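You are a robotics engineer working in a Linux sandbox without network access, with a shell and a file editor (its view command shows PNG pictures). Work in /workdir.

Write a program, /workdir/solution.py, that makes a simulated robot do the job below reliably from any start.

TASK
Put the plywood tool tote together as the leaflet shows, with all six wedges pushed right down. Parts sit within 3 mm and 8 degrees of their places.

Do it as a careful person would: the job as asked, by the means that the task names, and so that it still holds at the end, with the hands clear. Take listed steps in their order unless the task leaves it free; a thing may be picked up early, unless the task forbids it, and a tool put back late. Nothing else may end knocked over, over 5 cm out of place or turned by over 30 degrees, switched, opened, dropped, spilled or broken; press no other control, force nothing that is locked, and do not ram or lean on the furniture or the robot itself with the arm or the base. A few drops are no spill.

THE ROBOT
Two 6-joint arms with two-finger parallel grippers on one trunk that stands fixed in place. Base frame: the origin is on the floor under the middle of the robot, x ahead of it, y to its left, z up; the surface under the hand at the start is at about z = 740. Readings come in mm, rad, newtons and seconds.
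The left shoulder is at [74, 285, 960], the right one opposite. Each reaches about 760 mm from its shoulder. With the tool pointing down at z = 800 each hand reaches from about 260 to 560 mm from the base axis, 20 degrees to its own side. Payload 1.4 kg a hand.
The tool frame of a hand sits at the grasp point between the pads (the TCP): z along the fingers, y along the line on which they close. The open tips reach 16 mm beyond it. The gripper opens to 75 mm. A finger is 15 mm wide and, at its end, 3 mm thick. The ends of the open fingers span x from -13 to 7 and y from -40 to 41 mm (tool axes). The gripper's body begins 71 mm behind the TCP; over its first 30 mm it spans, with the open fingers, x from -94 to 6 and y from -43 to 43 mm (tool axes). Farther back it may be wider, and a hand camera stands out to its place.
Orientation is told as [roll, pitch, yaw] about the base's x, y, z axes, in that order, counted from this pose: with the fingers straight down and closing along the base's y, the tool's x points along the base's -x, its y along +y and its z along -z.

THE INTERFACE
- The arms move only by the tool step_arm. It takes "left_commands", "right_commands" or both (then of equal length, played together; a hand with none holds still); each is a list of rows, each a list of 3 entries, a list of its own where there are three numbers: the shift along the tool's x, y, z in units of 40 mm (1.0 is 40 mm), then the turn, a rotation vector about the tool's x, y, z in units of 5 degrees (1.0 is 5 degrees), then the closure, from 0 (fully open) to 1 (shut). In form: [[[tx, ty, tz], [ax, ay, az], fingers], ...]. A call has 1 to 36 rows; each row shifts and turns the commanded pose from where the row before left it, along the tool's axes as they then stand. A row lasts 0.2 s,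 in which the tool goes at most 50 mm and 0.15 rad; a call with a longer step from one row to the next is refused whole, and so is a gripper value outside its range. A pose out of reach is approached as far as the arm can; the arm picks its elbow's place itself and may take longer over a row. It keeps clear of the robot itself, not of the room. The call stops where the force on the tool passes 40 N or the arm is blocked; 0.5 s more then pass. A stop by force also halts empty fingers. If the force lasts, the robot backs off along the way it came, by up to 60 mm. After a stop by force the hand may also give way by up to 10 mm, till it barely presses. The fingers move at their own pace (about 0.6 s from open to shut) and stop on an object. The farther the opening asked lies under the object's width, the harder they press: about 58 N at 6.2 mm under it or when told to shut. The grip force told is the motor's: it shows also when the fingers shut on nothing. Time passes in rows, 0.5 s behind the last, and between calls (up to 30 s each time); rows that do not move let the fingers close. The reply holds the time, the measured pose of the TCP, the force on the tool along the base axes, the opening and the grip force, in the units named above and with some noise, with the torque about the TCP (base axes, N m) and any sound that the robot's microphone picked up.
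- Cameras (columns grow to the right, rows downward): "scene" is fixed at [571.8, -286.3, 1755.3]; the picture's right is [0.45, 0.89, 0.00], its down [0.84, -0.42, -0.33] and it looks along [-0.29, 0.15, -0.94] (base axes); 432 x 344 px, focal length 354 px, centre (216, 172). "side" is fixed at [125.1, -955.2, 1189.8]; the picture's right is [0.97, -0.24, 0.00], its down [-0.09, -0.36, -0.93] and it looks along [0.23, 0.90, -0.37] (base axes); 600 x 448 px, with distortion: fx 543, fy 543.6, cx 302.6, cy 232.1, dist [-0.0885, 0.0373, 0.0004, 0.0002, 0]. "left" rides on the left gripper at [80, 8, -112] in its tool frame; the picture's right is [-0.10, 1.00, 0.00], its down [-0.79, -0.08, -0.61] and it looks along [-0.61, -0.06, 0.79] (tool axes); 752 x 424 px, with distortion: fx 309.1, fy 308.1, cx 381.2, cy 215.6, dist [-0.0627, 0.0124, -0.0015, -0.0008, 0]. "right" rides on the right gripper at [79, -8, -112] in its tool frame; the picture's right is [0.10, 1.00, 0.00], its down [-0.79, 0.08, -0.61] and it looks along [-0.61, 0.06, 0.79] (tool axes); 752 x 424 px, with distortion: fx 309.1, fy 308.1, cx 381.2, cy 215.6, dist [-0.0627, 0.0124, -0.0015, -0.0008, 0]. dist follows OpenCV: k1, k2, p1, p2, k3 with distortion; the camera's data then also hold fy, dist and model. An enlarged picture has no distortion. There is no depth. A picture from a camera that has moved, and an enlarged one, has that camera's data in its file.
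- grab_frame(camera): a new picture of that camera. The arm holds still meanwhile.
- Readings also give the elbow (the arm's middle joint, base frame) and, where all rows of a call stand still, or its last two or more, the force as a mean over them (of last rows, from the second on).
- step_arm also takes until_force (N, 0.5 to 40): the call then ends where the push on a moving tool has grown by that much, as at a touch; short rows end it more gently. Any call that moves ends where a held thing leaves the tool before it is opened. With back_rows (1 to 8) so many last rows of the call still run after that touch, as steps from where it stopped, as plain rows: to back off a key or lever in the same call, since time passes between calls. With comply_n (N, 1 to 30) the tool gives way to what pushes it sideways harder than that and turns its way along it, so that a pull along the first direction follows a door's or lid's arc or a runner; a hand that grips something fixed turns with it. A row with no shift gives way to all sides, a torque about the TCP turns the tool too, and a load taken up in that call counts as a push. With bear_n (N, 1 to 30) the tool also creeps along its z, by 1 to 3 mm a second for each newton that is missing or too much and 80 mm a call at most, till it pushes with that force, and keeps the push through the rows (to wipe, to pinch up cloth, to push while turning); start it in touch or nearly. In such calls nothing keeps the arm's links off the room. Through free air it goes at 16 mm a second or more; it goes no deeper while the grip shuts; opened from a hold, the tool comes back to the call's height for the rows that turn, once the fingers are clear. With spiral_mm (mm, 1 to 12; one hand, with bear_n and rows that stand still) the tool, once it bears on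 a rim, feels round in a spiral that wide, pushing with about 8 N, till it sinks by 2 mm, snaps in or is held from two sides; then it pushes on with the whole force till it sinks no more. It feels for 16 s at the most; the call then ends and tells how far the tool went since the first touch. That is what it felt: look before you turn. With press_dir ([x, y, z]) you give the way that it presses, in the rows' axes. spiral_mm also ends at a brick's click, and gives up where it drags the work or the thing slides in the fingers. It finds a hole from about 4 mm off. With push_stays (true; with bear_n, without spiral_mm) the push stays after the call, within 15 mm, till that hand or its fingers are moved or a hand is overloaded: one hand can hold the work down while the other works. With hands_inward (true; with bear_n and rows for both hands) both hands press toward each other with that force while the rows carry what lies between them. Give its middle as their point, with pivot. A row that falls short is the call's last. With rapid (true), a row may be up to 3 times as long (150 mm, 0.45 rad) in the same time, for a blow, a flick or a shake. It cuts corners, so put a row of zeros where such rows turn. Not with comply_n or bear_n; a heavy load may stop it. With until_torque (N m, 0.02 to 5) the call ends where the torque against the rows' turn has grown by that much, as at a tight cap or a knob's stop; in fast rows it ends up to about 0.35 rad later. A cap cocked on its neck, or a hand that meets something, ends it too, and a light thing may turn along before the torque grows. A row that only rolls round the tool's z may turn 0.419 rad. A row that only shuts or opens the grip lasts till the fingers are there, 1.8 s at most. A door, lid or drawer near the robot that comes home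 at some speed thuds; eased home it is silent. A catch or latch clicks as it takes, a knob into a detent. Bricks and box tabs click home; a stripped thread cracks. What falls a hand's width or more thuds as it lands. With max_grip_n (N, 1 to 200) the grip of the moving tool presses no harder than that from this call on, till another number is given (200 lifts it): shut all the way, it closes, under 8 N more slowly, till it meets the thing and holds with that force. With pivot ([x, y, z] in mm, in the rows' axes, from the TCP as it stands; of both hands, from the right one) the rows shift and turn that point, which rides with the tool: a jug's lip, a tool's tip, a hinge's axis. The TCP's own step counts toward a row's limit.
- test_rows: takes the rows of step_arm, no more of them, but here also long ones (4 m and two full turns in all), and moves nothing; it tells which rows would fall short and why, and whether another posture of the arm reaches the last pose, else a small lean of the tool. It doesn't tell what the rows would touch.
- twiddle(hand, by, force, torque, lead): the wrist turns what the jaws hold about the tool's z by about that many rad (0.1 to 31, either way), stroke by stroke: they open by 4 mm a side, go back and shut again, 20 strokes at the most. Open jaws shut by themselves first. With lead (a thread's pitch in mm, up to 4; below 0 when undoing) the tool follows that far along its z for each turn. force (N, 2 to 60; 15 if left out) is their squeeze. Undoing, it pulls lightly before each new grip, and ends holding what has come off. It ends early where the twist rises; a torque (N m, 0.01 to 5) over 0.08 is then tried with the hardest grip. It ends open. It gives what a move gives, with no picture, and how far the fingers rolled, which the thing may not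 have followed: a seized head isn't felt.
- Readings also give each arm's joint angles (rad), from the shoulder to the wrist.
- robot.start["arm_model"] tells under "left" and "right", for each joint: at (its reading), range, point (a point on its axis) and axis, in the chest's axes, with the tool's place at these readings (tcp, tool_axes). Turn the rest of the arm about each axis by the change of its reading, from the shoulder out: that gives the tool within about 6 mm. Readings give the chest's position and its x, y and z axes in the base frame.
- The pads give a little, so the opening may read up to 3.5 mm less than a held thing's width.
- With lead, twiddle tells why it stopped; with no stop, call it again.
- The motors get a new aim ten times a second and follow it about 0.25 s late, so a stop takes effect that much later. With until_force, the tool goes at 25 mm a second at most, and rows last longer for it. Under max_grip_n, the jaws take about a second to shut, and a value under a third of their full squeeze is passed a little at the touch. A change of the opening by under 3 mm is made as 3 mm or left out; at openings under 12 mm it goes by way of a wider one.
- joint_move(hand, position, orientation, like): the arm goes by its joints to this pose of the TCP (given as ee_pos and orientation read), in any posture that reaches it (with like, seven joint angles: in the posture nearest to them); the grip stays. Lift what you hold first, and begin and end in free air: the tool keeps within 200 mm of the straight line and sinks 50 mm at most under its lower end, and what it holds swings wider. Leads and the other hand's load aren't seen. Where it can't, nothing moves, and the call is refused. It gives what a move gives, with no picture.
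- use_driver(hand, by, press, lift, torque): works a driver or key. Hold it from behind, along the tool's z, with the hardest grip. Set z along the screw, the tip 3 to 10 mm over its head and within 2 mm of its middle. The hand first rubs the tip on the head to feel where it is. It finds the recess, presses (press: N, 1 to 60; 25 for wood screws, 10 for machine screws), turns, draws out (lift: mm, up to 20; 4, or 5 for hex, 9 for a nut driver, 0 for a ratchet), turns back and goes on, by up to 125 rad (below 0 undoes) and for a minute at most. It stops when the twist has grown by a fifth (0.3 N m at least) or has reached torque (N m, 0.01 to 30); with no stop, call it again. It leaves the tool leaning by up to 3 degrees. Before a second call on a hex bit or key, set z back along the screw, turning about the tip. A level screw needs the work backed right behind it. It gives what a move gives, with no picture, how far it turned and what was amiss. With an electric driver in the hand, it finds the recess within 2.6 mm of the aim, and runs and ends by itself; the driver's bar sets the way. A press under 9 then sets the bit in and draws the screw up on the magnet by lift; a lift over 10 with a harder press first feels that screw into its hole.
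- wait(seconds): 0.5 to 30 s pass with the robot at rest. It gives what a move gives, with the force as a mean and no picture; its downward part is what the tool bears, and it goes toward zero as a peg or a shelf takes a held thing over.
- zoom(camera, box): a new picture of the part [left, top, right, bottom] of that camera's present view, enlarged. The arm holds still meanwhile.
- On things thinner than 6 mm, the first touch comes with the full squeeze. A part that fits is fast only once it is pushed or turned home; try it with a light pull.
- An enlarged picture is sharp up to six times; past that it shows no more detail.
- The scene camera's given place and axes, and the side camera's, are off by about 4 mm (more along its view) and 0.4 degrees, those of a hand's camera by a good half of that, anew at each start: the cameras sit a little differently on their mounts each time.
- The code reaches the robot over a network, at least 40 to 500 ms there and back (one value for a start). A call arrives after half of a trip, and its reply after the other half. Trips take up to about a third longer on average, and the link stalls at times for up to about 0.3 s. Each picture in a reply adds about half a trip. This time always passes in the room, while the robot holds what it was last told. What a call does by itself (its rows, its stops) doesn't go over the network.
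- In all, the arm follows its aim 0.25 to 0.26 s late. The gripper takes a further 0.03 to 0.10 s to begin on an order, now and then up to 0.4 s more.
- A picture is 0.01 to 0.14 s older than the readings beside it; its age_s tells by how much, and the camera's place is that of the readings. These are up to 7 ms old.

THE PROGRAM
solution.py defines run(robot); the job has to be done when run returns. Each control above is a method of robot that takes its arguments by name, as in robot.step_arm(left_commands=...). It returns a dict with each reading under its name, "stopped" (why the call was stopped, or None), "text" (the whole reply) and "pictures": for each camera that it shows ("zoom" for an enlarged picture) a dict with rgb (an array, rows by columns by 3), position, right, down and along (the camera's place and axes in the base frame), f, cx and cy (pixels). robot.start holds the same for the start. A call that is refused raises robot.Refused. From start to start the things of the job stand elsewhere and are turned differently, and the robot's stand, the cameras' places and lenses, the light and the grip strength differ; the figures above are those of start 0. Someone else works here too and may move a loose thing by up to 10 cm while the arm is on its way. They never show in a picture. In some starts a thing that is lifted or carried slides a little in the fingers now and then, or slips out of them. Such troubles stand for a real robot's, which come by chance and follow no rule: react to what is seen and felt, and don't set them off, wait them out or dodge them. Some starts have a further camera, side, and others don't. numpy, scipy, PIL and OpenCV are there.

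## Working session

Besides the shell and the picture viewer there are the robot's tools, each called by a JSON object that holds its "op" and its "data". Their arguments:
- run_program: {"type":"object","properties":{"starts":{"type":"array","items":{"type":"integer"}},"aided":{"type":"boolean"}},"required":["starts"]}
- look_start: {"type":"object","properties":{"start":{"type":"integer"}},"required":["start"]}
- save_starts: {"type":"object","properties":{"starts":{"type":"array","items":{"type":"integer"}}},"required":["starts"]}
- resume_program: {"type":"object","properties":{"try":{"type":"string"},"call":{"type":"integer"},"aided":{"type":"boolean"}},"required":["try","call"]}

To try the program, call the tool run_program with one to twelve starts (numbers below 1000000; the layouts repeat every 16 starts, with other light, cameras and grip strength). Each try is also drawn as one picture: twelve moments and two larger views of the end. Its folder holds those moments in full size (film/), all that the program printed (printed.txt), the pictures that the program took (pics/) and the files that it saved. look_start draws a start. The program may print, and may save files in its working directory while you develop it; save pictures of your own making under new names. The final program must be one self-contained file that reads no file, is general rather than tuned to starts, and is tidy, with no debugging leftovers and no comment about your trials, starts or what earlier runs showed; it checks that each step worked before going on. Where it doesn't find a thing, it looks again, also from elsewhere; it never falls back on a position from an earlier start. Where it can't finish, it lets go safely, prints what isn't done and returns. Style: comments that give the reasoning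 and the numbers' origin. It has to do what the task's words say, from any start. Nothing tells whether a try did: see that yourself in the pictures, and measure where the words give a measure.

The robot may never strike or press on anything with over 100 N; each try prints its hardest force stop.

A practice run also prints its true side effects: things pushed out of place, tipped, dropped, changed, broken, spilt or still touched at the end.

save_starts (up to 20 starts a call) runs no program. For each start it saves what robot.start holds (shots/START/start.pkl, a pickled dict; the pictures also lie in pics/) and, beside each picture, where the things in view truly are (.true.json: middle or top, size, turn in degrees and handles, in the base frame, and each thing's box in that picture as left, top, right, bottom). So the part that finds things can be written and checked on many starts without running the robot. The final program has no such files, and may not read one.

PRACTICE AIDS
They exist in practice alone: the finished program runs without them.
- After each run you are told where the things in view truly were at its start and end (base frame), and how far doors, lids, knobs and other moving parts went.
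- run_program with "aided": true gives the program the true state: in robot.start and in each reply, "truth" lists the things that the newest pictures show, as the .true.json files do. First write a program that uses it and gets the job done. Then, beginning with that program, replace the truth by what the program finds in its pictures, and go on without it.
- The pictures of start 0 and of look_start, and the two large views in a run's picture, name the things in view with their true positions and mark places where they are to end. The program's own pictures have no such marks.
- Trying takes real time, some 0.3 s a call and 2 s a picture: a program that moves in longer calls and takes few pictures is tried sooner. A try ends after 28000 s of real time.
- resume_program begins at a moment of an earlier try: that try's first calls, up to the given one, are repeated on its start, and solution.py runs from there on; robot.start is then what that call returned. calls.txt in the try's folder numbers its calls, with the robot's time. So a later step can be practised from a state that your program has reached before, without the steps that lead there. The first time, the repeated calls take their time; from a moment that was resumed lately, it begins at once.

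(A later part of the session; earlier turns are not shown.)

```bash
cd /workdir; cat src/g_bench.py src/h_survey.py
```

```text
# ---------------------------------------------------------------------------
# The bench: what is known to be on it, looking at it, and moving over it
# ---------------------------------------------------------------------------

# What the joints' clearances leave a built-in part: mm along and degrees about its own axes.
PLAY = {END: ((0.5, 0.5, 0), (0.3, 0, 0.3)), SIDE: ((0.5, 0.6, 0.2), (0.7, 0, 0.3)), DIVIDER: ((0.6, 0.6, 0.2), (0.7, 0, 0.4)),
        BAR: ((1.0, 0.6, 0.4), (0, 0, 0.3)), WEDGE: ((0.4, 0.3, 0.3), (0, 0, 0))}


def clearance(centres, radii, bodies, most=30.0, table=True):
    """The room, up to most, between each ball (poses, balls) and the table or any of the bodies."""
    points, radii = centres.reshape(-1, 3), np.tile(radii, len(centres))
    room = np.minimum(points[:, 2] - TABLE - radii, most) if table else np.full(len(points), float(most))
    low, high = points.min(0) - most - radii.max(), points.max(0) + most + radii.max()
    for body in bodies:
        T, shape = body.T, body.shape
        middle = apply(T, shape.middle)
        if norm(middle - np.clip(middle, low, high)) < shape.radius:
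            local = apply(inv(T), points)
            near = np.maximum(shape.low - local, local - shape.high).max(1) - radii < most
            if near.any():
                room[near] = np.minimum(room[near], shape.distance(local[near]) - radii[near])
    return room.reshape(centres.shape[:2])


def travel_time(a, b):
    """A rough measure, in rad, of the way between angles."""
    return (np.abs(a - b) * (1.5, 1.5, 1.2, 1, 1, 1)).max(-1)


class Bench:
    def __init__(self, robot):
        start = robot.start
        self.robot = robot
        self.arms = left, right = Arm(robot, "left"), Arm(robot, "right")
        left.other, right.other = right, left
        self.scene = Body("scene", None, camera_pose(start["pictures"]["scene"]))
        self.lenses = {name: lens_of(start["pictures"][name]) for name in ("scene", "left", "right")}
        self.trunk = Body("trunk", TRUNK, pose(start["chest position"]), margin=5)
        for camera in (self.scene, left.camera, right.camera):
            camera.tan = usual_tan(Picture(start["pictures"][camera.name], camera))
        self.things = []
        self.missing = []       # parts that have gone astray, each where it was last known
        self.doubted = set()    # things that a picture has not shown in their place
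        self.random = np.random.default_rng(0)

    # Looking

    def group(self, root):
        return [thing for thing in self.things if thing.rides_on(root)]

    def hiders(self):
        return self.things + [self.trunk] + self.arms[0].bodies + self.arms[1].bodies

    def zoom_box(self, camera, points, margin):
        """The part of the camera's picture that holds the points with margin mm around them."""
        whole = Picture(self.lenses[camera.name], camera)
        pixels, depth = whole.project(np.atleast_2d(points))
        low, high = pixels.min(0), pixels.max(0)
        share = ((high - low + 2 * margin * whole.f / max(depth.min(), 50)) / whole.size).max()
        half = np.clip(share, 1 / 6, 1) * whole.size / 2        # a picture is sharp up to six times
        middle = np.clip((low + high) / 2, half, whole.size - half)
        return np.r_[middle - half, middle + half].round()

    def picture(self, camera, points=None, margin=30):
        if points is None:
            return Picture(self.robot.grab_frame(camera=camera.name)["pictures"][camera.name], camera)
        box = self.zoom_box(camera, points, margin).astype(int).tolist()
        return Picture(self.robot.zoom(camera=camera.name, box=box)["pictures"]["zoom"], camera)

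    def imagined(self, camera, points=None, margin=30):
        lens = self.lenses[camera.name]
        if points is not None:
            box = self.zoom_box(camera, points, margin)
            times = lens["size"][0] / (box[2] - box[0])
            lens = {"f": lens["f"] * times, "cx": (lens["cx"] - box[0]) * times, "cy": (lens["cy"] - box[1]) * times,
                    "size": lens["size"]}
        return Picture(lens, camera)

    def in_view(self, pictures):
        return [thing for thing in self.things if thing.shape is not LEAFLET and any(
            p.within(*p.project(apply(thing.T, thing.shape.outline))).sum() > 3 for p in pictures)]

    def count_seen(self, picture, body):
        """How many of the body's edge points the picture should show."""
        return len(Fit([picture], [body], self.hiders(), {}, 0)._points(picture)[0])

    def freedoms(self, pictures, shown, free):
        """Besides the free bodies, the hands are loose, the tote's parts have their play, and
        the things on the table are a little loose even where nothing has moved them."""
        bases = {t: on_table(t.slack, t.slack / 2) for t in self.things if t.parent is None and any(s.rides_on(t) for s in shown)}
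        bases.update({t: loose(*PLAY[t.shape], t.T) for t in shown if t.home is not None})
        bases.update({a.hand: a.looseness() for a in self.arms if a.held in shown or any(p.camera is a.camera for p in pictures)})
        return {**bases, **free}

    def fit(self, pictures, free=None, tries=2):
        """Puts the hands, the free bodies and all else in view where the pictures show them."""
        shown, free = self.in_view(pictures), free or {}
        if not shown:
            raise Trouble("nothing known is in view")
        for part in shown:
            if part.home is not None and part not in free:
                part.local = part.home
        bases = self.freedoms(pictures, shown, free)
        fit = Fit(pictures, shown, self.hiders(), bases, tries)
        pushed = {root: self.pushed_to(fit, root) for root in bases if root in self.things and root.parent is None}
        if any(T is not None for T in pushed.values()):
            fit.undo()
            for root, T in pushed.items():
                root.T = root.T if T is None else T
            fit = Fit(pictures, shown, self.hiders(), bases, tries)
        for arm in self.arms:
            if arm.hand in bases:
                span = fit.spans[fit.free.index(arm.hand)]
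                arm.learn(bases[arm.hand], fit.z[span], fit.spread[span, span])
        if fit.agrees(shown, 100, 0.65):        # a fit that is good as a whole also shows what has gone from its place
            self.doubted |= {t for t in shown if fit.seen(t)[0] >= 25 and fit.seen(t)[1] < 0.35}
            self.doubted -= {t for t in shown if fit.agrees([t], 25, 0.6)}
        return fit

    def pushed_to(self, fit, root):
        """Where a thing is, if the fit found few of its edges and clearly more are found up to 30 mm away."""
        group = [thing for thing in fit.shown if thing.rides_on(root)]
        count, share = fit.seen(*group)
        if count < 25 or share > 0.7:
            return None
        wider = Fit(fit.pictures, group, self.hiders(), {root: on_table(11, 25 if root.shape is WEDGE else 4)}, 4)
        T = root.T
        wider.undo()
        return T if wider.agrees(group, 25, max(share + 0.15, 0.62)) else None

    # Moving

    def obstacles(self, arm, but=(), other=True):
        bodies = [t for t in self.things if t is not arm.held and t not in but] + [self.trunk]
        return bodies + arm.other.bodies if other else [b for b in bodies if b is not arm.other.held]

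    def room(self, arm, q, bodies, table=True):
        """The least room round the arm and what it holds, at each of the angles q."""
        return clearance(*arm.balls(q, arm.opening), bodies, table=table).min(1)

    def raised(self, arm, q, height):
        """Angles that have the hand so much higher, drawn in as far as that needs."""
        T = forward(q, arm.foot)[0]
        inward = unit((arm.foot - T[:3, 3]) * (1, 1, 0))
        tried = inverse(np.array([shifted(T, height * Z + back * inward) for back in range(0, 200, 20)]), arm.foot)
        good = spare(tried) > min(spare(q), 5 * DEG) - DEG
        return tried[good.argmax()] if good.any() else q

    def escape(self, arm, q, bodies):
        """Steps of a few mm out of a tight place, each the best of many for room and height, till 45 mm are free."""
        def merit(qs):
            room = clearance(*arm.balls(qs, arm.opening), bodies, 50).min(1)
            return room + 0.25 * forward(qs, arm.foot)[0][:, 2, 3], room

        steps = [q]
        while len(steps) < 25 and merit(steps[-1][None])[1][0] < 45:
            tried = steps[-1] + self.random.uniform(-1, 1, (120, 6)) * np.array([1, 1, 1.5, 2, 2, 3]) * DEG
            tried = np.vstack([steps[-1], tried[spare(tried) > min(spare(steps[-1]), 3 * DEG)]])
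            steps.append(tried[merit(tried)[0].argmax()])
        return steps

    def is_clear(self, arm, corners, bodies):
        """Whether the way through the corners keeps 20 mm clear, or gains room from where it begins and ends."""
        path = np.vstack([corners[0]] + [np.linspace(a, b, int(travel_time(a, b) / (2.5 * DEG)) + 2)[1:]
                                         for a, b in zip(corners, corners[1:])])
        gone = np.r_[0, np.cumsum(travel_time(path[1:], path[:-1]))]
        room = self.room(arm, path, bodies)
        return (room >= np.minimum(np.minimum(room[0] + 60 * gone, room[-1] + 60 * (gone[-1] - gone)), 20) - 1).all()

    def route(self, arm, goal, bodies):
        """Corners of a free way by the joints, or None. The straight way is tried first, then ever
        higher ones; then the same from outside the tight places at either end, and with detours."""
        if self.is_clear(arm, [arm.q, goal], bodies):
            return [goal]
        for tight in (False, True):
            out, back = (self.escape(arm, q, bodies) if tight else [q] for q in (arm.q, goal))
            ways = [[out[-1], self.raised(arm, out[-1], a), self.raised(arm, back[-1], b), back[-1]]
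                    for a, b in itertools.product((0, 50, 110, 190), repeat=2)]
            detours = [way[:2] + [(way[1] + way[2]) / 2 + self.random.normal(0, (0.35, 0.4, 0.3, 0.4, 0.4, 0.5))] + way[2:]
                       for way in ways * 12 * tight]
            for options in (ways, [way for way in detours if spare(way[2]) > 0.1]):
                for way in sorted(options, key=lambda w: travel_time(np.array(w[1:]), np.array(w[:-1])).sum()):
                    if self.is_clear(arm, way, bodies):
                        return out[1:] + way[1:-1] + back[::-1]
        return None

    def go_by(self, arm, corners):
        if not corners:
            raise Trouble(f"the {arm.side} arm has no free way")
        must(arm.follow(corners, lambda qs: self.room(arm, qs, self.obstacles(arm))))

    def travel(self, arm, goal, unseen=()):
        """Takes the arm to the angles, after sending the other away if that is in the way."""
        bodies = self.obstacles(arm) + list(unseen)
        corners = self.room(arm, goal, arm.other.bodies, table=False)[0] > 20 and self.route(arm, goal, bodies)
        if not corners and not arm.other.busy:
            self.park(arm.other)
            corners = self.route(arm, goal, bodies)
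        self.go_by(arm, corners)

    def park(self, arm, swing=15):
        """Draws the arm in with the fingers down, 280 mm over the table, swung so far to its own side."""
        goal = np.array([arm.sign * swing, -20, 105, 85, 0, 0]) * DEG
        if travel_time(arm.q, goal) > 4 * DEG:
            self.go_by(arm, self.route(arm, goal, self.obstacles(arm)))

    def viewpoints(self, arm, point, near, far, lowest):
        """Angles at which the hand's camera has the point in the free part of its picture."""
        count = 6000
        low, high = (-np.pi, lowest * DEG, -np.pi, -20 * DEG, -22 * DEG), (np.pi, np.pi / 2, np.pi, 0, 22 * DEG)
        azimuth, height, spin, tip, pan = self.random.uniform(low, high, (count, 5)).T
        toward = Rotation.from_euler("ZYZ", np.c_[azimuth, np.pi / 2 + height, spin])
        T = np.tile(np.eye(4), (count, 1, 1))
        T[:, :3, :3] = (toward * Rotation.from_euler("XY", np.c_[tip, pan])).as_matrix()
        T[:, :3, 3] = point - toward.apply(Z) * self.random.uniform(near, far, (count, 1))
        q = arm.reach(T @ inv(arm.camera.local))
        return q[spare(q) > 10 * DEG]

    def best_of(self, arm, options, is_free, cost, count=30):
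        """Of the first options that are free, taken by their nearness, the one whose cost
        is least while the arm is imagined there."""
        way = travel_time(options, arm.q)
        order = np.argsort(way + self.random.uniform(0, 1.5, len(way)))
        best, rated = (np.inf, None), 0
        for chunk in np.array_split(order[:1200], 40):
            for k in chunk[is_free(options[chunk])] if len(chunk) and rated < count else []:
                arm.show(options[k])
                best = min(best, (cost() + 0.15 * way[k], k), key=lambda b: b[0])
                rated += 1
        arm.show(arm.q, arm.aim - arm.q)
        return None if best[1] is None else options[best[1]]

    def go_and_see(self, arm, points, near, far, lowest=45, unknown=0):
        """Brings the hand's camera to where it sees most of the points. Things not found yet may be so high."""
        def missed():
            view = self.imagined(arm.camera)
            seen = view.within(*view.project(points), 15) & unhidden(arm.camera.T[:3, 3], points, self.hiders())
            return 4 * (1 - seen.mean())

        if arm.opening < 75 and not arm.held:
            arm.set_opening(75)
        unseen = [Body("", Shape([box(150, 900, -700, 700, TABLE - 50, TABLE + unknown)]))] if unknown else []
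        bodies = self.obstacles(arm, other=arm.other.busy) + unseen
        q = self.best_of(arm, self.viewpoints(arm, points.mean(0), near, far, lowest),
                         lambda qs: self.room(arm, qs, bodies) > 25, missed, 60)
        if q is None:
            raise Trouble(f"the {arm.side} camera can't get a view")
        self.travel(arm, q, unseen)
        return self.picture(arm.camera)


# ---------------------------------------------------------------------------
# Taking stock of the bench
# ---------------------------------------------------------------------------

WORK_AREA = np.array([165, 760, -620, 620])     # what the arms can reach of the table
HOLDER_SLOTS = {END: 55.0, SIDE: 0.0, DIVIDER: -55.0}


def corners_of(bodies):
    return np.vstack([apply(b.T, b.shape.corners) for b in bodies])


def around(point, reach):
    """The part of the work area within reach of the point."""
    area = np.repeat(point[:2], 2) + reach * np.array([-1, 1, -1, 1])
    return np.clip(area, np.repeat(WORK_AREA[::2], 2), np.repeat(WORK_AREA[1::2], 2))


class Survey(Bench):
    def of(self, shape):
        return [thing for thing in self.things if thing.shape is shape]

    def overview(self):
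        for arm in self.arms:
            if not arm.busy:
                self.park(arm, 105)
        return self.picture(self.scene)

    def hand_view(self, arm, points, near=260, unknown=0):
        """A picture of the points by the hand's camera, with the hand's pose put right by it."""
        picture = self.go_and_see(arm, points, near, near + 80, 50, unknown)
        if self.in_view([picture]):
            self.fit([picture], tries=3)
        return picture

    def hand_views(self, area, unknown):
        """Pictures by the hands' cameras that together cover the area, from its middle outward."""
        spots = [np.linspace(a, b, 2 * int((b - a) / 300) + 3)[1::2] for a, b in (area[:2], area[2:])]
        middle = area.reshape(2, 2).mean(1)
        for x, y in sorted(itertools.product(*spots), key=lambda spot: norm(spot - middle)):
            points = np.array([(x + a, y + b, TABLE) for a in (-100, 0, 100) for b in (-100, 0, 100)])
            for arm in sorted(self.arms, key=lambda a: -a.sign * y):
                try:
                    if not arm.held:
                        yield self.hand_view(arm, points, 340, unknown)
                        break
                except Trouble:
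                    pass

    def spot(self, picture, group, area, turns):
        """Looks for a group of bodies, the first of which carries the others, in the picture."""
        root, before = group[0], group[0].T
        lie = inv(flat_pose(*before[:2, 3], TABLE, heading(before)))
        members = [(body.shape, lie @ body.T) for body in group]
        new = [body for body in group if body not in self.things]
        self.things += new
        for place in likely_places(picture, members, area, turns):
            root.T = place @ members[0][1]
            zoom = self.picture(picture.camera, corners_of(group), 40)
            if Fit([zoom], group, self.hiders(), {root: on_table(8, 3)}).agrees(group, 60, 0.55):
                self.fit([zoom], {root: on_table(2, 1)})
                return zoom
        root.T = before
        self.things = [thing for thing in self.things if thing not in new]
        return None

    def survey(self):
        for arm in self.arms:
            # The open fingers, always in view, show how the camera sits on the hand.
            picture = Picture(self.robot.start["pictures"][arm.side], arm.camera)
            fingers = [Body("finger", finger.shape, finger.T) for finger in arm.fingers]
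            if not Fit([picture], fingers, fingers, {arm.camera: loose(2.3, 0.23)}).agrees(fingers, 60, 0.7):
                raise Trouble(f"the {arm.side} camera doesn't show its fingers")
        overview = self.overview()
        self.floor, self.block, self.rest = Body("floor", FLOOR), Body("block", BLOCK), Body("rest", REST)
        self.bar = Body("bar", BAR, pose(27 * Z), self.rest)
        wanted = [(group, WORK_AREA, (0, np.pi)) for group in ([self.floor], [self.block], [self.rest, self.bar])]
        for half in ((60, 620), (-620, -60)):
            holder = Body("holder", HOLDER)
            panels = [Body(name, shape, pose((0, y, 9)), holder)
                      for name, (shape, y) in zip(("end", "side", "divider"), HOLDER_SLOTS.items())]
            wanted.append(([holder] + panels, np.r_[WORK_AREA[:2], half], (0, 2 * np.pi)))
        for group, _, _ in wanted:
            group[0].T = pose(TABLE * Z)
        zooms = [zoom for zoom in (self.spot(overview, *want) for want in wanted) if zoom]
        if not zooms:
            raise Trouble("none of the parts is to be seen")
        roots = [thing for thing in self.things if thing.parent is None]
        self.fit(zooms, {self.scene: loose((4, 4, 6), 0.4), **{root: on_table(6, 1) for root in roots}})
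        behind = max(thing.T[0, 3] for thing in roots if thing.shape is not HOLDER)
        edge = leaflet_edge(overview, (behind, np.mean([root.T[1, 3] for root in roots])), self.hiders())
        self.things += [Body("leaflet", LEAFLET, edge)] if edge is not None else []
        for group, area, turns in wanted:
            if group[0] not in self.things and not any(self.spot(p, group, area, turns) for p in self.hand_views(area, 165)):
                raise Trouble(f"the {group[0].name} is not to be seen")
        if self.floor.T[1, 0] < 0:      # from here on the floor's x points to the robot's left
            self.floor.T = self.floor.T @ HALF_TURN
        stretch = np.array([(x, y, 20) for x in np.linspace(-200, 200, 9) for y in (-60, 0, 60)])
        stretch = apply(self.block.T, stretch)
        self.spot_wedges(self.picture(self.scene, stretch, 10))
        for arm in self.arms:
            self.spot_wedges(self.hand_view(arm, stretch[arm.sign * (stretch[:, 1] - stretch[:, 1].mean()) > -60], unknown=50))
        self.find_wedges(self.block.T[:3, 3])

    def lose(self, part):
        part.ride_on(None)
        part.home = None
        self.things.remove(part)
        self.missing.append(part)

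    def is_there(self, part):
        """Whether a close picture from above, or else from a hand, shows the part where it is thought to be."""
        points = corners_of([part])
        for arm in [None] + sorted(self.arms, key=lambda a: -a.sign * part.T[1, 3]):
            if arm and not arm.held:
                self.hand_view(arm, apply(part.T, part.shape.outline), 200)
            count, share = self.fit([self.picture(arm.camera if arm else self.scene, points, 60)]).seen(part)
            if count >= 25 and not 0.4 < share < 0.6:
                return share > 0.5
        return True

    def take_stock(self):
        """Finds again whatever has been moved or dropped."""
        overview = self.overview()
        for root in [self.floor, self.block, self.rest] + self.of(HOLDER):
            group = [root] + [thing for thing in self.group(root) if thing is not root]
            if not self.fit([self.picture(self.scene, corners_of(group), 40)], {root: on_table(3, 1.5)}).agrees(group, 30, 0.5):
                area, turns = around(root.T[:3, 3], 130), heading(root.T) + np.array([-50, 50]) * DEG
                if not self.spot(overview, group, area, turns) and not any(
                        self.spot(picture, group, area, turns) for picture in self.hand_views(area, 165)):
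                    raise Trouble(f"the {root.name} is not to be seen")
        for part in [thing for thing in self.things if thing in self.doubted]:
            if not self.is_there(part):
                self.lose(part)
        self.doubted = set()
        while self.missing:
            part = self.missing[0]
            if part.shape is not WEDGE:
                raise Trouble(f"the {part.name} is lost")
            self.find_wedges(part.T[:3, 3])
            self.missing.pop(0)

    # Wedges

    def find_wedges(self, near):
        """Looks on, first round the point near, till all six wedges are known."""
        def views():
            yield self.overview()
            yield from self.hand_views(around(near, 140), 50)
            yield from self.hand_views(WORK_AREA, 50)

        pictures = views()
        while len(self.of(WEDGE)) < 6:
            picture = next(pictures, None)
            if picture is None:
                raise Trouble("a wedge is not to be found")
            self.spot_wedges(picture)

    def unexplained(self, picture):
        """The picture's redness, but for the wedges that are known."""
        known = covered(picture, [wedge.T for wedge in self.of(WEDGE)])
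        return redness(picture) * (1 - cv2.dilate(known, np.ones((5, 5), np.uint8)))

    def spot_wedges(self, picture):
        """Takes a close look at each red patch of the picture and adds the wedges that it finds."""
        tried = np.zeros(picture.size[::-1], np.uint8)
        eye, leaflets = picture.camera.T[:3, 3], self.of(LEAFLET)
        while len(self.of(WEDGE)) < 6:
            red = cv2.morphologyEx((self.unexplained(picture) > 0.3).astype(np.uint8), cv2.MORPH_OPEN, np.ones((2, 2)))
            patches = []
            for k, (*_, size) in enumerate((found := cv2.connectedComponentsWithStats(red * (1 - tried)))[2][1:], 1):
                point = on_ray(picture, found[3][k], TABLE + 25)
                area = size * (norm(point - eye) / picture.f[0]) ** 2       # a head's top has 192 square mm
                if (80 < area < 5000 and (np.abs(around(point, 0)[::2] - point[:2]) < 25).all()
                        and unhidden(eye, point[None], leaflets + [self.trunk])[0]):
                    patches.append((min(area, 300), k))
            if not patches:
                return
            patch = (found[1] == max(patches)[1]).astype(np.uint8)
            pixel = cv2.minMaxLoc(cv2.distanceTransform(patch, cv2.DIST_L2, 3))[3]
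            wedge = self.identify(picture.camera, on_ray(picture, pixel, TABLE + 25))
            tried |= cv2.circle(patch * (wedge is None), pixel, 2, 1, -1).astype(np.uint8)

    def identify(self, camera, point):
        """Adds the wedge that the camera sees toward the point, if a close picture shows clearly how it lies."""
        picture = self.picture(camera, point, 45)
        eye, pixel = camera.T[:3, 3], picture.project(point)[0]
        evidence = self.unexplained(picture)
        # Where something stands before the place, a lack of red says nothing.
        grid = np.mgrid[0:picture.size[1]:4, 0:picture.size[0]:4]
        rays = picture.rays(grid[::-1].reshape(2, -1).T)
        free = unhidden(eye, eye + rays / norm(rays, axis=1)[:, None] * norm(point - eye), self.hiders())
        free = cv2.resize(free.reshape(grid.shape[1:]).astype(np.float32), tuple(picture.size.tolist()))
        evidence = np.maximum(evidence, -free)
        hole = loose((0.8, 0.6, 0), (1.5, 1.5, 4), self.block.T)
        guesses = [(T, self.block, hole) for T in self.free_holes()
                   if norm(cross(apply(T, 13 * Z) - eye, unit(point - eye))) < 45]
        for level in TABLE + np.array([0, 9, 28, DECK_Z]):
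            if self.bears(on_ray(picture, pixel, level + 8), level, 25):
                guesses += [(T, None, on_table(1.5, 6)) for T in wedge_guesses(picture, evidence, pixel, level)
                            if self.bears(apply(T, 8 * Z), level, 2) and self.is_vacant(T)]
        best = (0, None)
        for T, parent, play in guesses:
            wedge = Body("wedge", WEDGE, T)
            fit = Fit([picture], [wedge], self.hiders() + [wedge], {wedge: play}, 1)
            mask = covered(picture, [wedge.T]) > 0
            gain = evidence[mask].sum() * (norm(point - eye) / picture.f[0]) ** 2
            clear = fit.agrees([wedge], 22, 0.5) and evidence[mask].sum() > 0.5 * np.abs(evidence[mask]).sum()
            # Being in a hole explains the same patch with fewer free numbers.
            rating = gain + 15 * fit.score + 100 * bool(parent)
            if rating > best[0]:
                wedge.ride_on(parent)
                best = (rating, wedge if clear and gain > 120 else None)
        if best[1]:
            self.things.append(best[1])
        return best[1]

    def free_holes(self):
        holes = [self.block.T @ pose((x, 0, 28)) for x in BLOCK_HOLES]
        return [T for T in holes if all(norm(wedge.T[:3, 3] - T[:3, 3]) > 10 for wedge in self.of(WEDGE))]

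    def bears(self, point, level, reach):
        """Whether there is a surface at that level within reach of the point."""
        under = np.array([(*point[:2], level - 2)]) + reach * np.array([(0, 0, 0), X, -X, Y, -Y])
        return level == TABLE or any(((t.shape.distance(apply(inv(t.T), under)) < 0) &
                                      (t.shape.distance(apply(inv(t.T), under + 4 * Z)) > 0)).any() for t in self.things)

    def is_vacant(self, T):
        return clearance(apply(shifted(T, 3 * Z), WEDGE.outline)[None], np.zeros(len(WEDGE.outline)), self.things).min() > -3
```

```bash
cd /workdir; cat src/i_plan.py
```

```text
# ---------------------------------------------------------------------------
# Choosing a hand and a grasp
# ---------------------------------------------------------------------------

# T is the hand in the part's frame, depth the way from where the fingertips first pass the part.
GRASP = np.dtype([("T", float, (4, 4)), ("width", float), ("depth", float), ("cost", float)])


def pinches(shape, tips, axis, width, leans, cost, down=-Z):
    """Grasps that close along axis with the fingertips at one of the tips, turned about that axis
    by leans (degrees) from the direction down. Those are left out where the part is in the hand's way."""
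    grasps = []
    for tip, lean, y in itertools.product(np.array(tips, float), leans, (axis, -axis)):
        z = rot(axis * lean * DEG) @ down
        backs = np.arange(160.0)
        depth = backs[shape.distance(tip - np.outer(backs, z)) < 5].max()
        grasps.append((pose(tip - FINGERTIP * z, np.c_[cross(y, z), y, z]), width, depth, cost(tip, lean)))
    grasps = np.array(grasps, GRASP)
    centres, radii = hand_balls(width + 2.0, len(grasps))
    room = shape.distance(carried(grasps["T"], centres).reshape(-1, 3)).reshape(len(grasps), -1) - 1.2 * radii
    return grasps[room.min(1) > 0.5]


def backed(hands, way):
    """Hand poses drawn back along the fingers."""
    hands = hands.copy()
    hands[..., :3, 3] -= np.asarray(way)[..., None] * hands[..., :3, 2]
    return hands


def upright(tip, lean):
    return tip[2] / 60 + abs(tip[0]) / 60 + abs(lean) / 100


# The fingertips touch first, so they are put near the line of the push that seats the part.
GRASPS = {
    END: pinches(END, [(0, 0, z) for z in (70, 85, 100)], Y, 9, range(-50, 51, 10), upright),
    SIDE: pinches(SIDE, [(x, 0, z) for x in (-60, 0, 60) for z in (22, 32)], Y, 9, range(-60, 61, 10), upright),
    DIVIDER: pinches(DIVIDER, [(0, 0, 22), (0, 0, 32)], Y, 9, range(-60, 61, 10), upright),
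    # Far out the hand can only point outward; it then holds the bar by two opposite edges.
    BAR: np.concatenate([pinches(BAR, [(x, 0, 0) + roll @ (-6 * Z * bool(a) - 2 * Z) for x in (-124, 124)], roll @ Y,
                                 20 * roll[1, 1] + 16 * abs(roll[1, 2]), range(-60, 61, 10),
                                 lambda tip, lean: abs(lean) / 100 + bool(a) * (0.7 + abs(abs(a) - 35) / 20), roll @ -Z)
                         for a in (0, -18, 18, -26, 26, -35, 35, -45, 45) for roll in [rot(X * a * DEG)]]),
    WEDGE: np.concatenate([pinches(WEDGE, [(x, 0, z) for x in (-3, 0, 3) for z in (10, 16)], Y, 16, range(-100, 101, 5),
                                   lambda tip, lean: tip[2] / 30 + abs(tip[0]) / 10),
                           pinches(WEDGE, [(0, y, z) for y in (-3, 0, 3) for z in (10, 16)], X, 12, range(-130, 131, 5),
                                   lambda tip, lean: tip[2] / 30 + abs(tip[1]) / 10)] +
                          # One that lies close to something may have to be taken by either end of its head.
                          [pinches(WEDGE, [(0, 0, 3), (0, 0, 23)], axis, width, [s * a for s in (1, -1) for a in range(70, 131, 10)],
                                   lambda tip, lean: 1.2) for axis, width in ((Y, 16), (X, 12))])}
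GAPE = 16.0     # how much wider than the part the fingers come and go
HOVER = 35.0    # how far from the part they wait for the first look

# For each kind of seat: the part's points that have to meet their openings, the mm left to go
# at each such meeting, and the newtons that push it home, try after try.
JOINTS = {"end": ([(-TENON_Y, 0, 30), (TENON_Y, 0, 30)], [38], (5, 7, 8)),
          "wedge": ([(0, 0, -SHANK)], [SHANK], (12, 18, 26)),
          "side": ([(-END_X, 0, 0), (END_X, 0, 0)], [54, 27], (4, 8, 14)),
          "divider": ([(-SIDE_Y, 0, 0), (SIDE_Y, 0, 0)], [54, 27], (4, 8, 14)),
          "bar": ([(138, 0, 0)], [247, 38], (0, 0, 0, 0, 0)),
          "block": ([(0, 0, -SHANK)], [SHANK], (2, 5)),
          "holder": ([(-30, 0, 0), (30, 0, 0)], [16], (2, 5)),
          "rest": ([(-70, 0, 0), (70, 0, 0)], [0], (1.5,)),
          "table": ([(0, 0, 0)], [0], (1.5,))}
# A part may go in askew, which gains the arm 4 mm of reach a degree, and be let go before it
# binds. The height that it turns about; then degrees of tilt and of yaw, and the mm left to go.
WEDGE_ASKEW = (-5, [(tilt, yaw, min(abs(tilt) + 1.3 * abs(yaw), 14) * (abs(tilt) > 3 or yaw != 0))
                    for tilt in (-3, 0, 3, 6, 9, 12) for yaw in (0, -4, 4, -8, 8)])
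ASKEW = {"wedge": WEDGE_ASKEW, "block": WEDGE_ASKEW, "bar": (0, [(0, 0, 0), (2, 0, 0), (4, 0, 0)]),
         "side": (50, [(0, 0, 0), (2, 0, 0), (4, 0, 12), (6, 0, 16), (9, 0, 19), (12, 0, 21)])}
# What the ends sweep as they go on, with room for the hands, in the floor's frame.
BUILDING_ROOM = Shape([box(-200, 200, -100, 100, 0, 150)])


class Seat:
    """Where a part belongs on a body, and the straight way (in that body's axes) by which it gets there."""

    def __init__(self, kind, shape, on, local, way=-Z, left=0.0, cost=0.0):
        self.kind, self.shape, self.on, self.local, self.way = kind, shape, on, local, way
        keys, self.gates, self.pushes = JOINTS[kind]
        self.keys = np.array(keys, float) * (np.sign(local[:3, 0] @ way) if kind == "bar" else 1)
        self.depth, self.left, self.cost = self.gates[0], left, cost
        self.part, self.tries = None, 0

    def is_done(self):
        return self.part is not None and self.part.home is not None

    def aside(self):
        """Where a part waits beside its way in: an end clear of the table, a wedge clear of the end."""
        return 8.0 * Z * (self.kind == "end") + 6 * np.sign(self.local[0, 3]) * self.on.T[:3, 0] * (self.kind == "wedge")

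    def facing(self, part):
        """The seat, straight, for the part the way round that it is."""
        return max(self.ways()[:2], key=lambda way: np.trace(way.at()[:3, :3].T @ part.T[:3, :3]))

    def direction(self):
        return self.on.T[:3, :3] @ self.way

    def at(self, short=0.0):
        return shifted(self.on.T @ self.local, -short * self.direction())

    def ways(self):
        """The seat with the part either way round, straight first and then ever more askew."""
        height, options = ASKEW.get(self.kind, (0, [(0, 0, 0)]))
        outward = np.sign(self.on.T[0, 1]) * X      # turning about this swings the part's foot away from the robot
        ways = []
        for tilt, yaw, left in options:
            turn = (outward * tilt + Z * yaw) * DEG
            T = twisted(self.local, np.r_[0, 0, 0, turn], apply(self.local, height * Z))
            cost = abs(tilt) / 5 + abs(yaw) / 4 + 0.5 * bool(left)
            ways += [Seat(self.kind, self.shape, self.on, T @ half, rot(turn) @ self.way, left, cost) for half in (np.eye(4), HALF_TURN)]
        return sorted(ways, key=lambda way: way.cost)


class Planner(Survey):
    def strain(self, arm, hands, opening, bodies, allow):
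        """How ill each hand pose suits the arm: near 0 with room all round, infinite where it doesn't fit.
        The margins that are asked for shrink as allow goes from 0 to 1."""
        cost = np.full(len(hands), np.inf)
        q = arm.reach(hands)
        left = spare(q) / DEG
        able = left > 5 - 4 * allow
        if able.any():
            centres, radii = arm.balls(q[able], np.broadcast_to(opening, len(hands))[able], load=False)
            # The fingertips are placed by sight; farther from them, errors of angle add up.
            need = 1.2 + 0.06 * norm(centres - carried(hands[able], FINGERTIP * Z[None]), axis=2)
            room = (clearance(centres, radii, bodies) - np.minimum(need, 14)).min(1)
            cost[able] = np.where(room > -2.5 * allow, np.exp(-np.maximum(room, -3) / 4), np.inf) + 1.5 * np.exp(-(left[able] - 5) / 10)
        return cost

    def rate(self, arm, stages, bodies, allow=0.0):
        """The worst strain over the stages, each hand poses and openings."""
        worst = np.zeros(len(stages[0][0]))
        for hands, opening in stages:
            k = np.isfinite(worst)
            if k.any():
                worst[k] = np.maximum(worst[k], self.strain(arm, hands[k], np.broadcast_to(opening, len(k))[k], bodies, allow))
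        return worst

    def is_blind(self, arm, hands, point, bodies):
        """At which of the hand poses the bodies hide the point from the hand's camera."""
        return ~unhidden(point, (hands @ arm.camera.local)[:, :3, 3], bodies)

    def rate_taking(self, arm, part, grasps, allow=0.0):
        hands, wide = part.T @ grasps["T"], grasps["width"] + GAPE
        stages = [(backed(hands, share * (grasps["depth"] + HOVER)), wide) for share in (0, 1, 0.33, 0.67)]
        stages += [(shifted(hands, up * Z), grasps["width"]) for up in (15, 30)]
        bodies = self.obstacles(arm, [part], other=False)
        costs = self.rate(arm, stages, bodies, allow)
        if part.shape is WEDGE:     # it is small enough to be hidden altogether
            costs += sum(2.5 * self.is_blind(arm, poses, apply(part.T, 16 * Z) + 4 * Z, bodies) for poses, _ in stages[:2])
        return costs

    def rate_seating(self, arm, part, way, grasps, allow=0.0):
        hands = way.at(way.left) @ grasps["T"]
        stages = [(backed(hands, share * (grasps["depth"] + 15)), grasps["width"] + GAPE) for share in (0, 1, 0.5)]
        stages += [(way.at(short) @ grasps["T"], grasps["width"]) for short in np.linspace(way.left, way.depth + 15, 4)[1:]]
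        bodies = self.obstacles(arm, [part], other=False)
        costs = self.rate(arm, stages, bodies, allow)
        if way.kind in ("wedge", "block"):
            # The camera should see the tip over its hole; within 20 degrees of the wedge's axis the head hides it.
            over = way.at(SHANK + 6)
            eyes = (grasps["T"] @ arm.camera.local)[:, :3, 3] + SHANK * Z
            costs += 1.5 * self.is_blind(arm, over @ grasps["T"], apply(over, -SHANK * Z), bodies)
            costs += 0.6 * (eyes[:, 2] > np.cos(20 * DEG) * norm(eyes, axis=1))
        if way.kind == "bar":       # it is pushed from its rear end
            costs[grasps["T"][:, 0, 3] * way.keys[0, 0] > 0] = np.inf
        return 1.5 * costs + way.cost

    def plan(self, parts, seats, allow=0.0):
        """For each part and seat that one grip can join: cost, arm, grasp, and the way into the seat."""
        plans, grasps = {}, GRASPS[seats[0].shape] if seats else None
        takings = [np.array([self.rate_taking(arm, part, grasps, allow) for part in parts]) + grasps["cost"]
                   for arm in self.arms] if parts and seats else []
        for seat in seats:
            for way in seat.ways():
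                for arm, taking in zip(self.arms, takings):
                    # Grasps that can't better any plan so far are not rated.
                    best = np.array([plans.get((part, seat), (np.inf,))[0] for part in parts])
                    able = (taking + way.cost + 0.5 < np.minimum(best, best.min() + 3)[:, None]).any(0)
                    if able.any():
                        costs = taking[:, able] + self.rate_seating(arm, parts[0], way, grasps[able], allow)
                        for part, row, least in zip(parts, costs, best):
                            if row.min() < least:
                                plans[part, seat] = (row.min(), arm, grasps[able][row.argmin()], way)
        return plans

    def hole_seats(self):
        return [Seat("block", WEDGE, self.block, inv(self.block.T) @ T) for T in self.free_holes()]

    def seats(self):
        """The leaflet's steps 2 to 7; within a step the order is free, and the bar may go in from either end."""
        floor, across = self.floor, rot(Z * np.pi / 2)
        return [[Seat("end", END, floor, pose((s * END_X, 0, 0), across), -s * X) for s in (1, -1)],
                [Seat("wedge", WEDGE, floor, pose((s * HOLE_X, t * TENON_Y, DECK_Z))) for s in (1, -1) for t in (1, -1)],
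                [Seat("side", SIDE, floor, pose((0, s * SIDE_Y, DECK_Z))) for s in (-1, 1)],
                [Seat("divider", DIVIDER, floor, pose((s * DIVIDER_X, 0, DECK_Z), across)) for s in (1, -1)],
                [Seat("bar", BAR, floor, pose((0, 0, WINDOW_Z)), s * X) for s in (1, -1)],
                [Seat("wedge", WEDGE, self.bar, pose((s * HOLE_X, 0, 8))) for s in (1, -1)]]

    def spare_parts(self, shape):
        return [part for part in self.of(shape) if not any(seat.part is part for step in self.steps for seat in step)]

    def open_seats(self):
        """What is left of the first step that isn't done."""
        for step in self.steps:
            todo = [seat for seat in step if not seat.is_done()]
            if len(todo) > (step[0].kind == "bar"):
                return todo
        return []

    def rest_seats(self):
        """The bar lies safely on its rest, whose posts are 140 mm apart, up to 45 mm off the middle."""
        return [Seat("rest", BAR, self.rest, pose((x, 0, 27))) for x in (0, -25, 25, -45, 45)]

    def table_seats(self, lies):
        """Places on the table for a wedge, well away from all else and from the tote to come."""
        places = self.random.uniform((230, -480, -np.pi), (560, 480, np.pi), (600, 3))
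        poses = np.array([pose((x, y, TABLE + height), rot(Z * yaw) @ R)
                          for (x, y, yaw), (R, height) in zip(places, itertools.cycle(lies))])
        bodies = self.things + [self.trunk, Body("", BUILDING_ROOM, self.floor.T)]
        room = clearance(carried(poses, WEDGE.outline), np.zeros(len(WEDGE.outline)), bodies, table=False).min(1)
        return [Seat("table", WEDGE, Body("table"), T) for T in poses[room > 25][:90]]

    def plan_among(self, things, *arguments):
        """The plans that there would be if these things stood on the bench."""
        now, self.things = self.things, things
        try:
            return self.plan(*arguments)
        finally:
            self.things = now

    def by_way_of(self, parts, stops, seats, allow, things):
        """The first of two moves that bring a part to one of the seats, with a change of grip at one of the stops."""
        moves, tried = [], set()
        for (part, stop), plan in sorted(self.plan(parts, stops, allow).items(), key=lambda item: item[1][0]):
            if stop not in tried and len(moves) < 4 and len(tried) < 30:
                tried.add(stop)
                others = [thing for thing in things if thing is not part]
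                onward = self.plan_among(others, [Body(part.name, part.shape, stop.at())], seats, allow)
                moves += [(plan[0] + min(o[0] for o in onward.values()), (part, stop) + plan)] if onward else []
        return min(moves, key=lambda move: move[0])[1] if moves else None

    def tidying_move(self, allow):
        """Loose wedges go into their block first: there they are out of the ends' way, can't be knocked over,
        and stand as the seats want them. The bar is moved while it can be reached, if the tote will hide it."""
        wedges, holes = [w for w in self.spare_parts(WEDGE) if w.parent is not self.block], self.hole_seats()
        plans = self.plan(wedges, holes, allow)
        if plans:
            key = min(plans, key=lambda k: plans[k][0])
            return key + plans[key]
        # One that lies badly is laid down at a better angle, from where it goes into a hole or at least onto its tip.
        move = wedges and (self.by_way_of(wedges, self.table_seats(WEDGE_LIES), holes, allow, self.things) or
                           self.by_way_of(wedges, self.table_seats(WEDGE_LIES[1:]), self.table_seats(WEDGE_LIES[:1])[:30], allow, self.things))
        if move or any(seat.part for seat in self.steps[0]):
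            return move
        later = [Body("", seat.shape, seat.local, seat.on) for step in self.steps[:4] for seat in step]
        later += [thing for thing in self.things if thing.shape not in (END, SIDE, DIVIDER)]
        if not self.plan_among(later, [self.bar], self.steps[4], allow):
            return self.by_way_of([self.bar], self.rest_seats(), self.steps[4], allow, later)
        return None

    def building_move(self, allow):
        todo = self.open_seats()
        parts = self.spare_parts(todo[0].shape)
        plans = self.plan(parts, todo, allow)
        if not plans:
            stops = self.hole_seats() if todo[0].shape is WEDGE else self.rest_seats() if todo[0].shape is BAR else []
            return self.by_way_of(parts, stops, todo, allow, self.things)
        if todo[0].kind == "bar":
            key = min(plans, key=lambda k: plans[k][0])
        else:
            # Of the best way to share the parts out, the hardest move comes first, while there is most room.
            shares = min(itertools.permutations(parts, len(todo)),
                         key=lambda share: sum(plans.get(key, (20,))[0] for key in zip(share, todo)))
            key = max((key for key in zip(shares, todo) if key in plans), key=lambda k: plans[k][0])
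        return key + plans[key]

    def next_move(self):
        """Part, seat, cost, arm, grasp and way. Narrower margins are taken only where the full ones give nothing."""
        for kind_of_move, allow in itertools.product((self.tidying_move, self.building_move), (0.0, 0.6)):
            move = kind_of_move(allow)
            if move:
                return move
        raise Trouble(f"no hand can bring a {self.open_seats()[0].kind} to its place")
```

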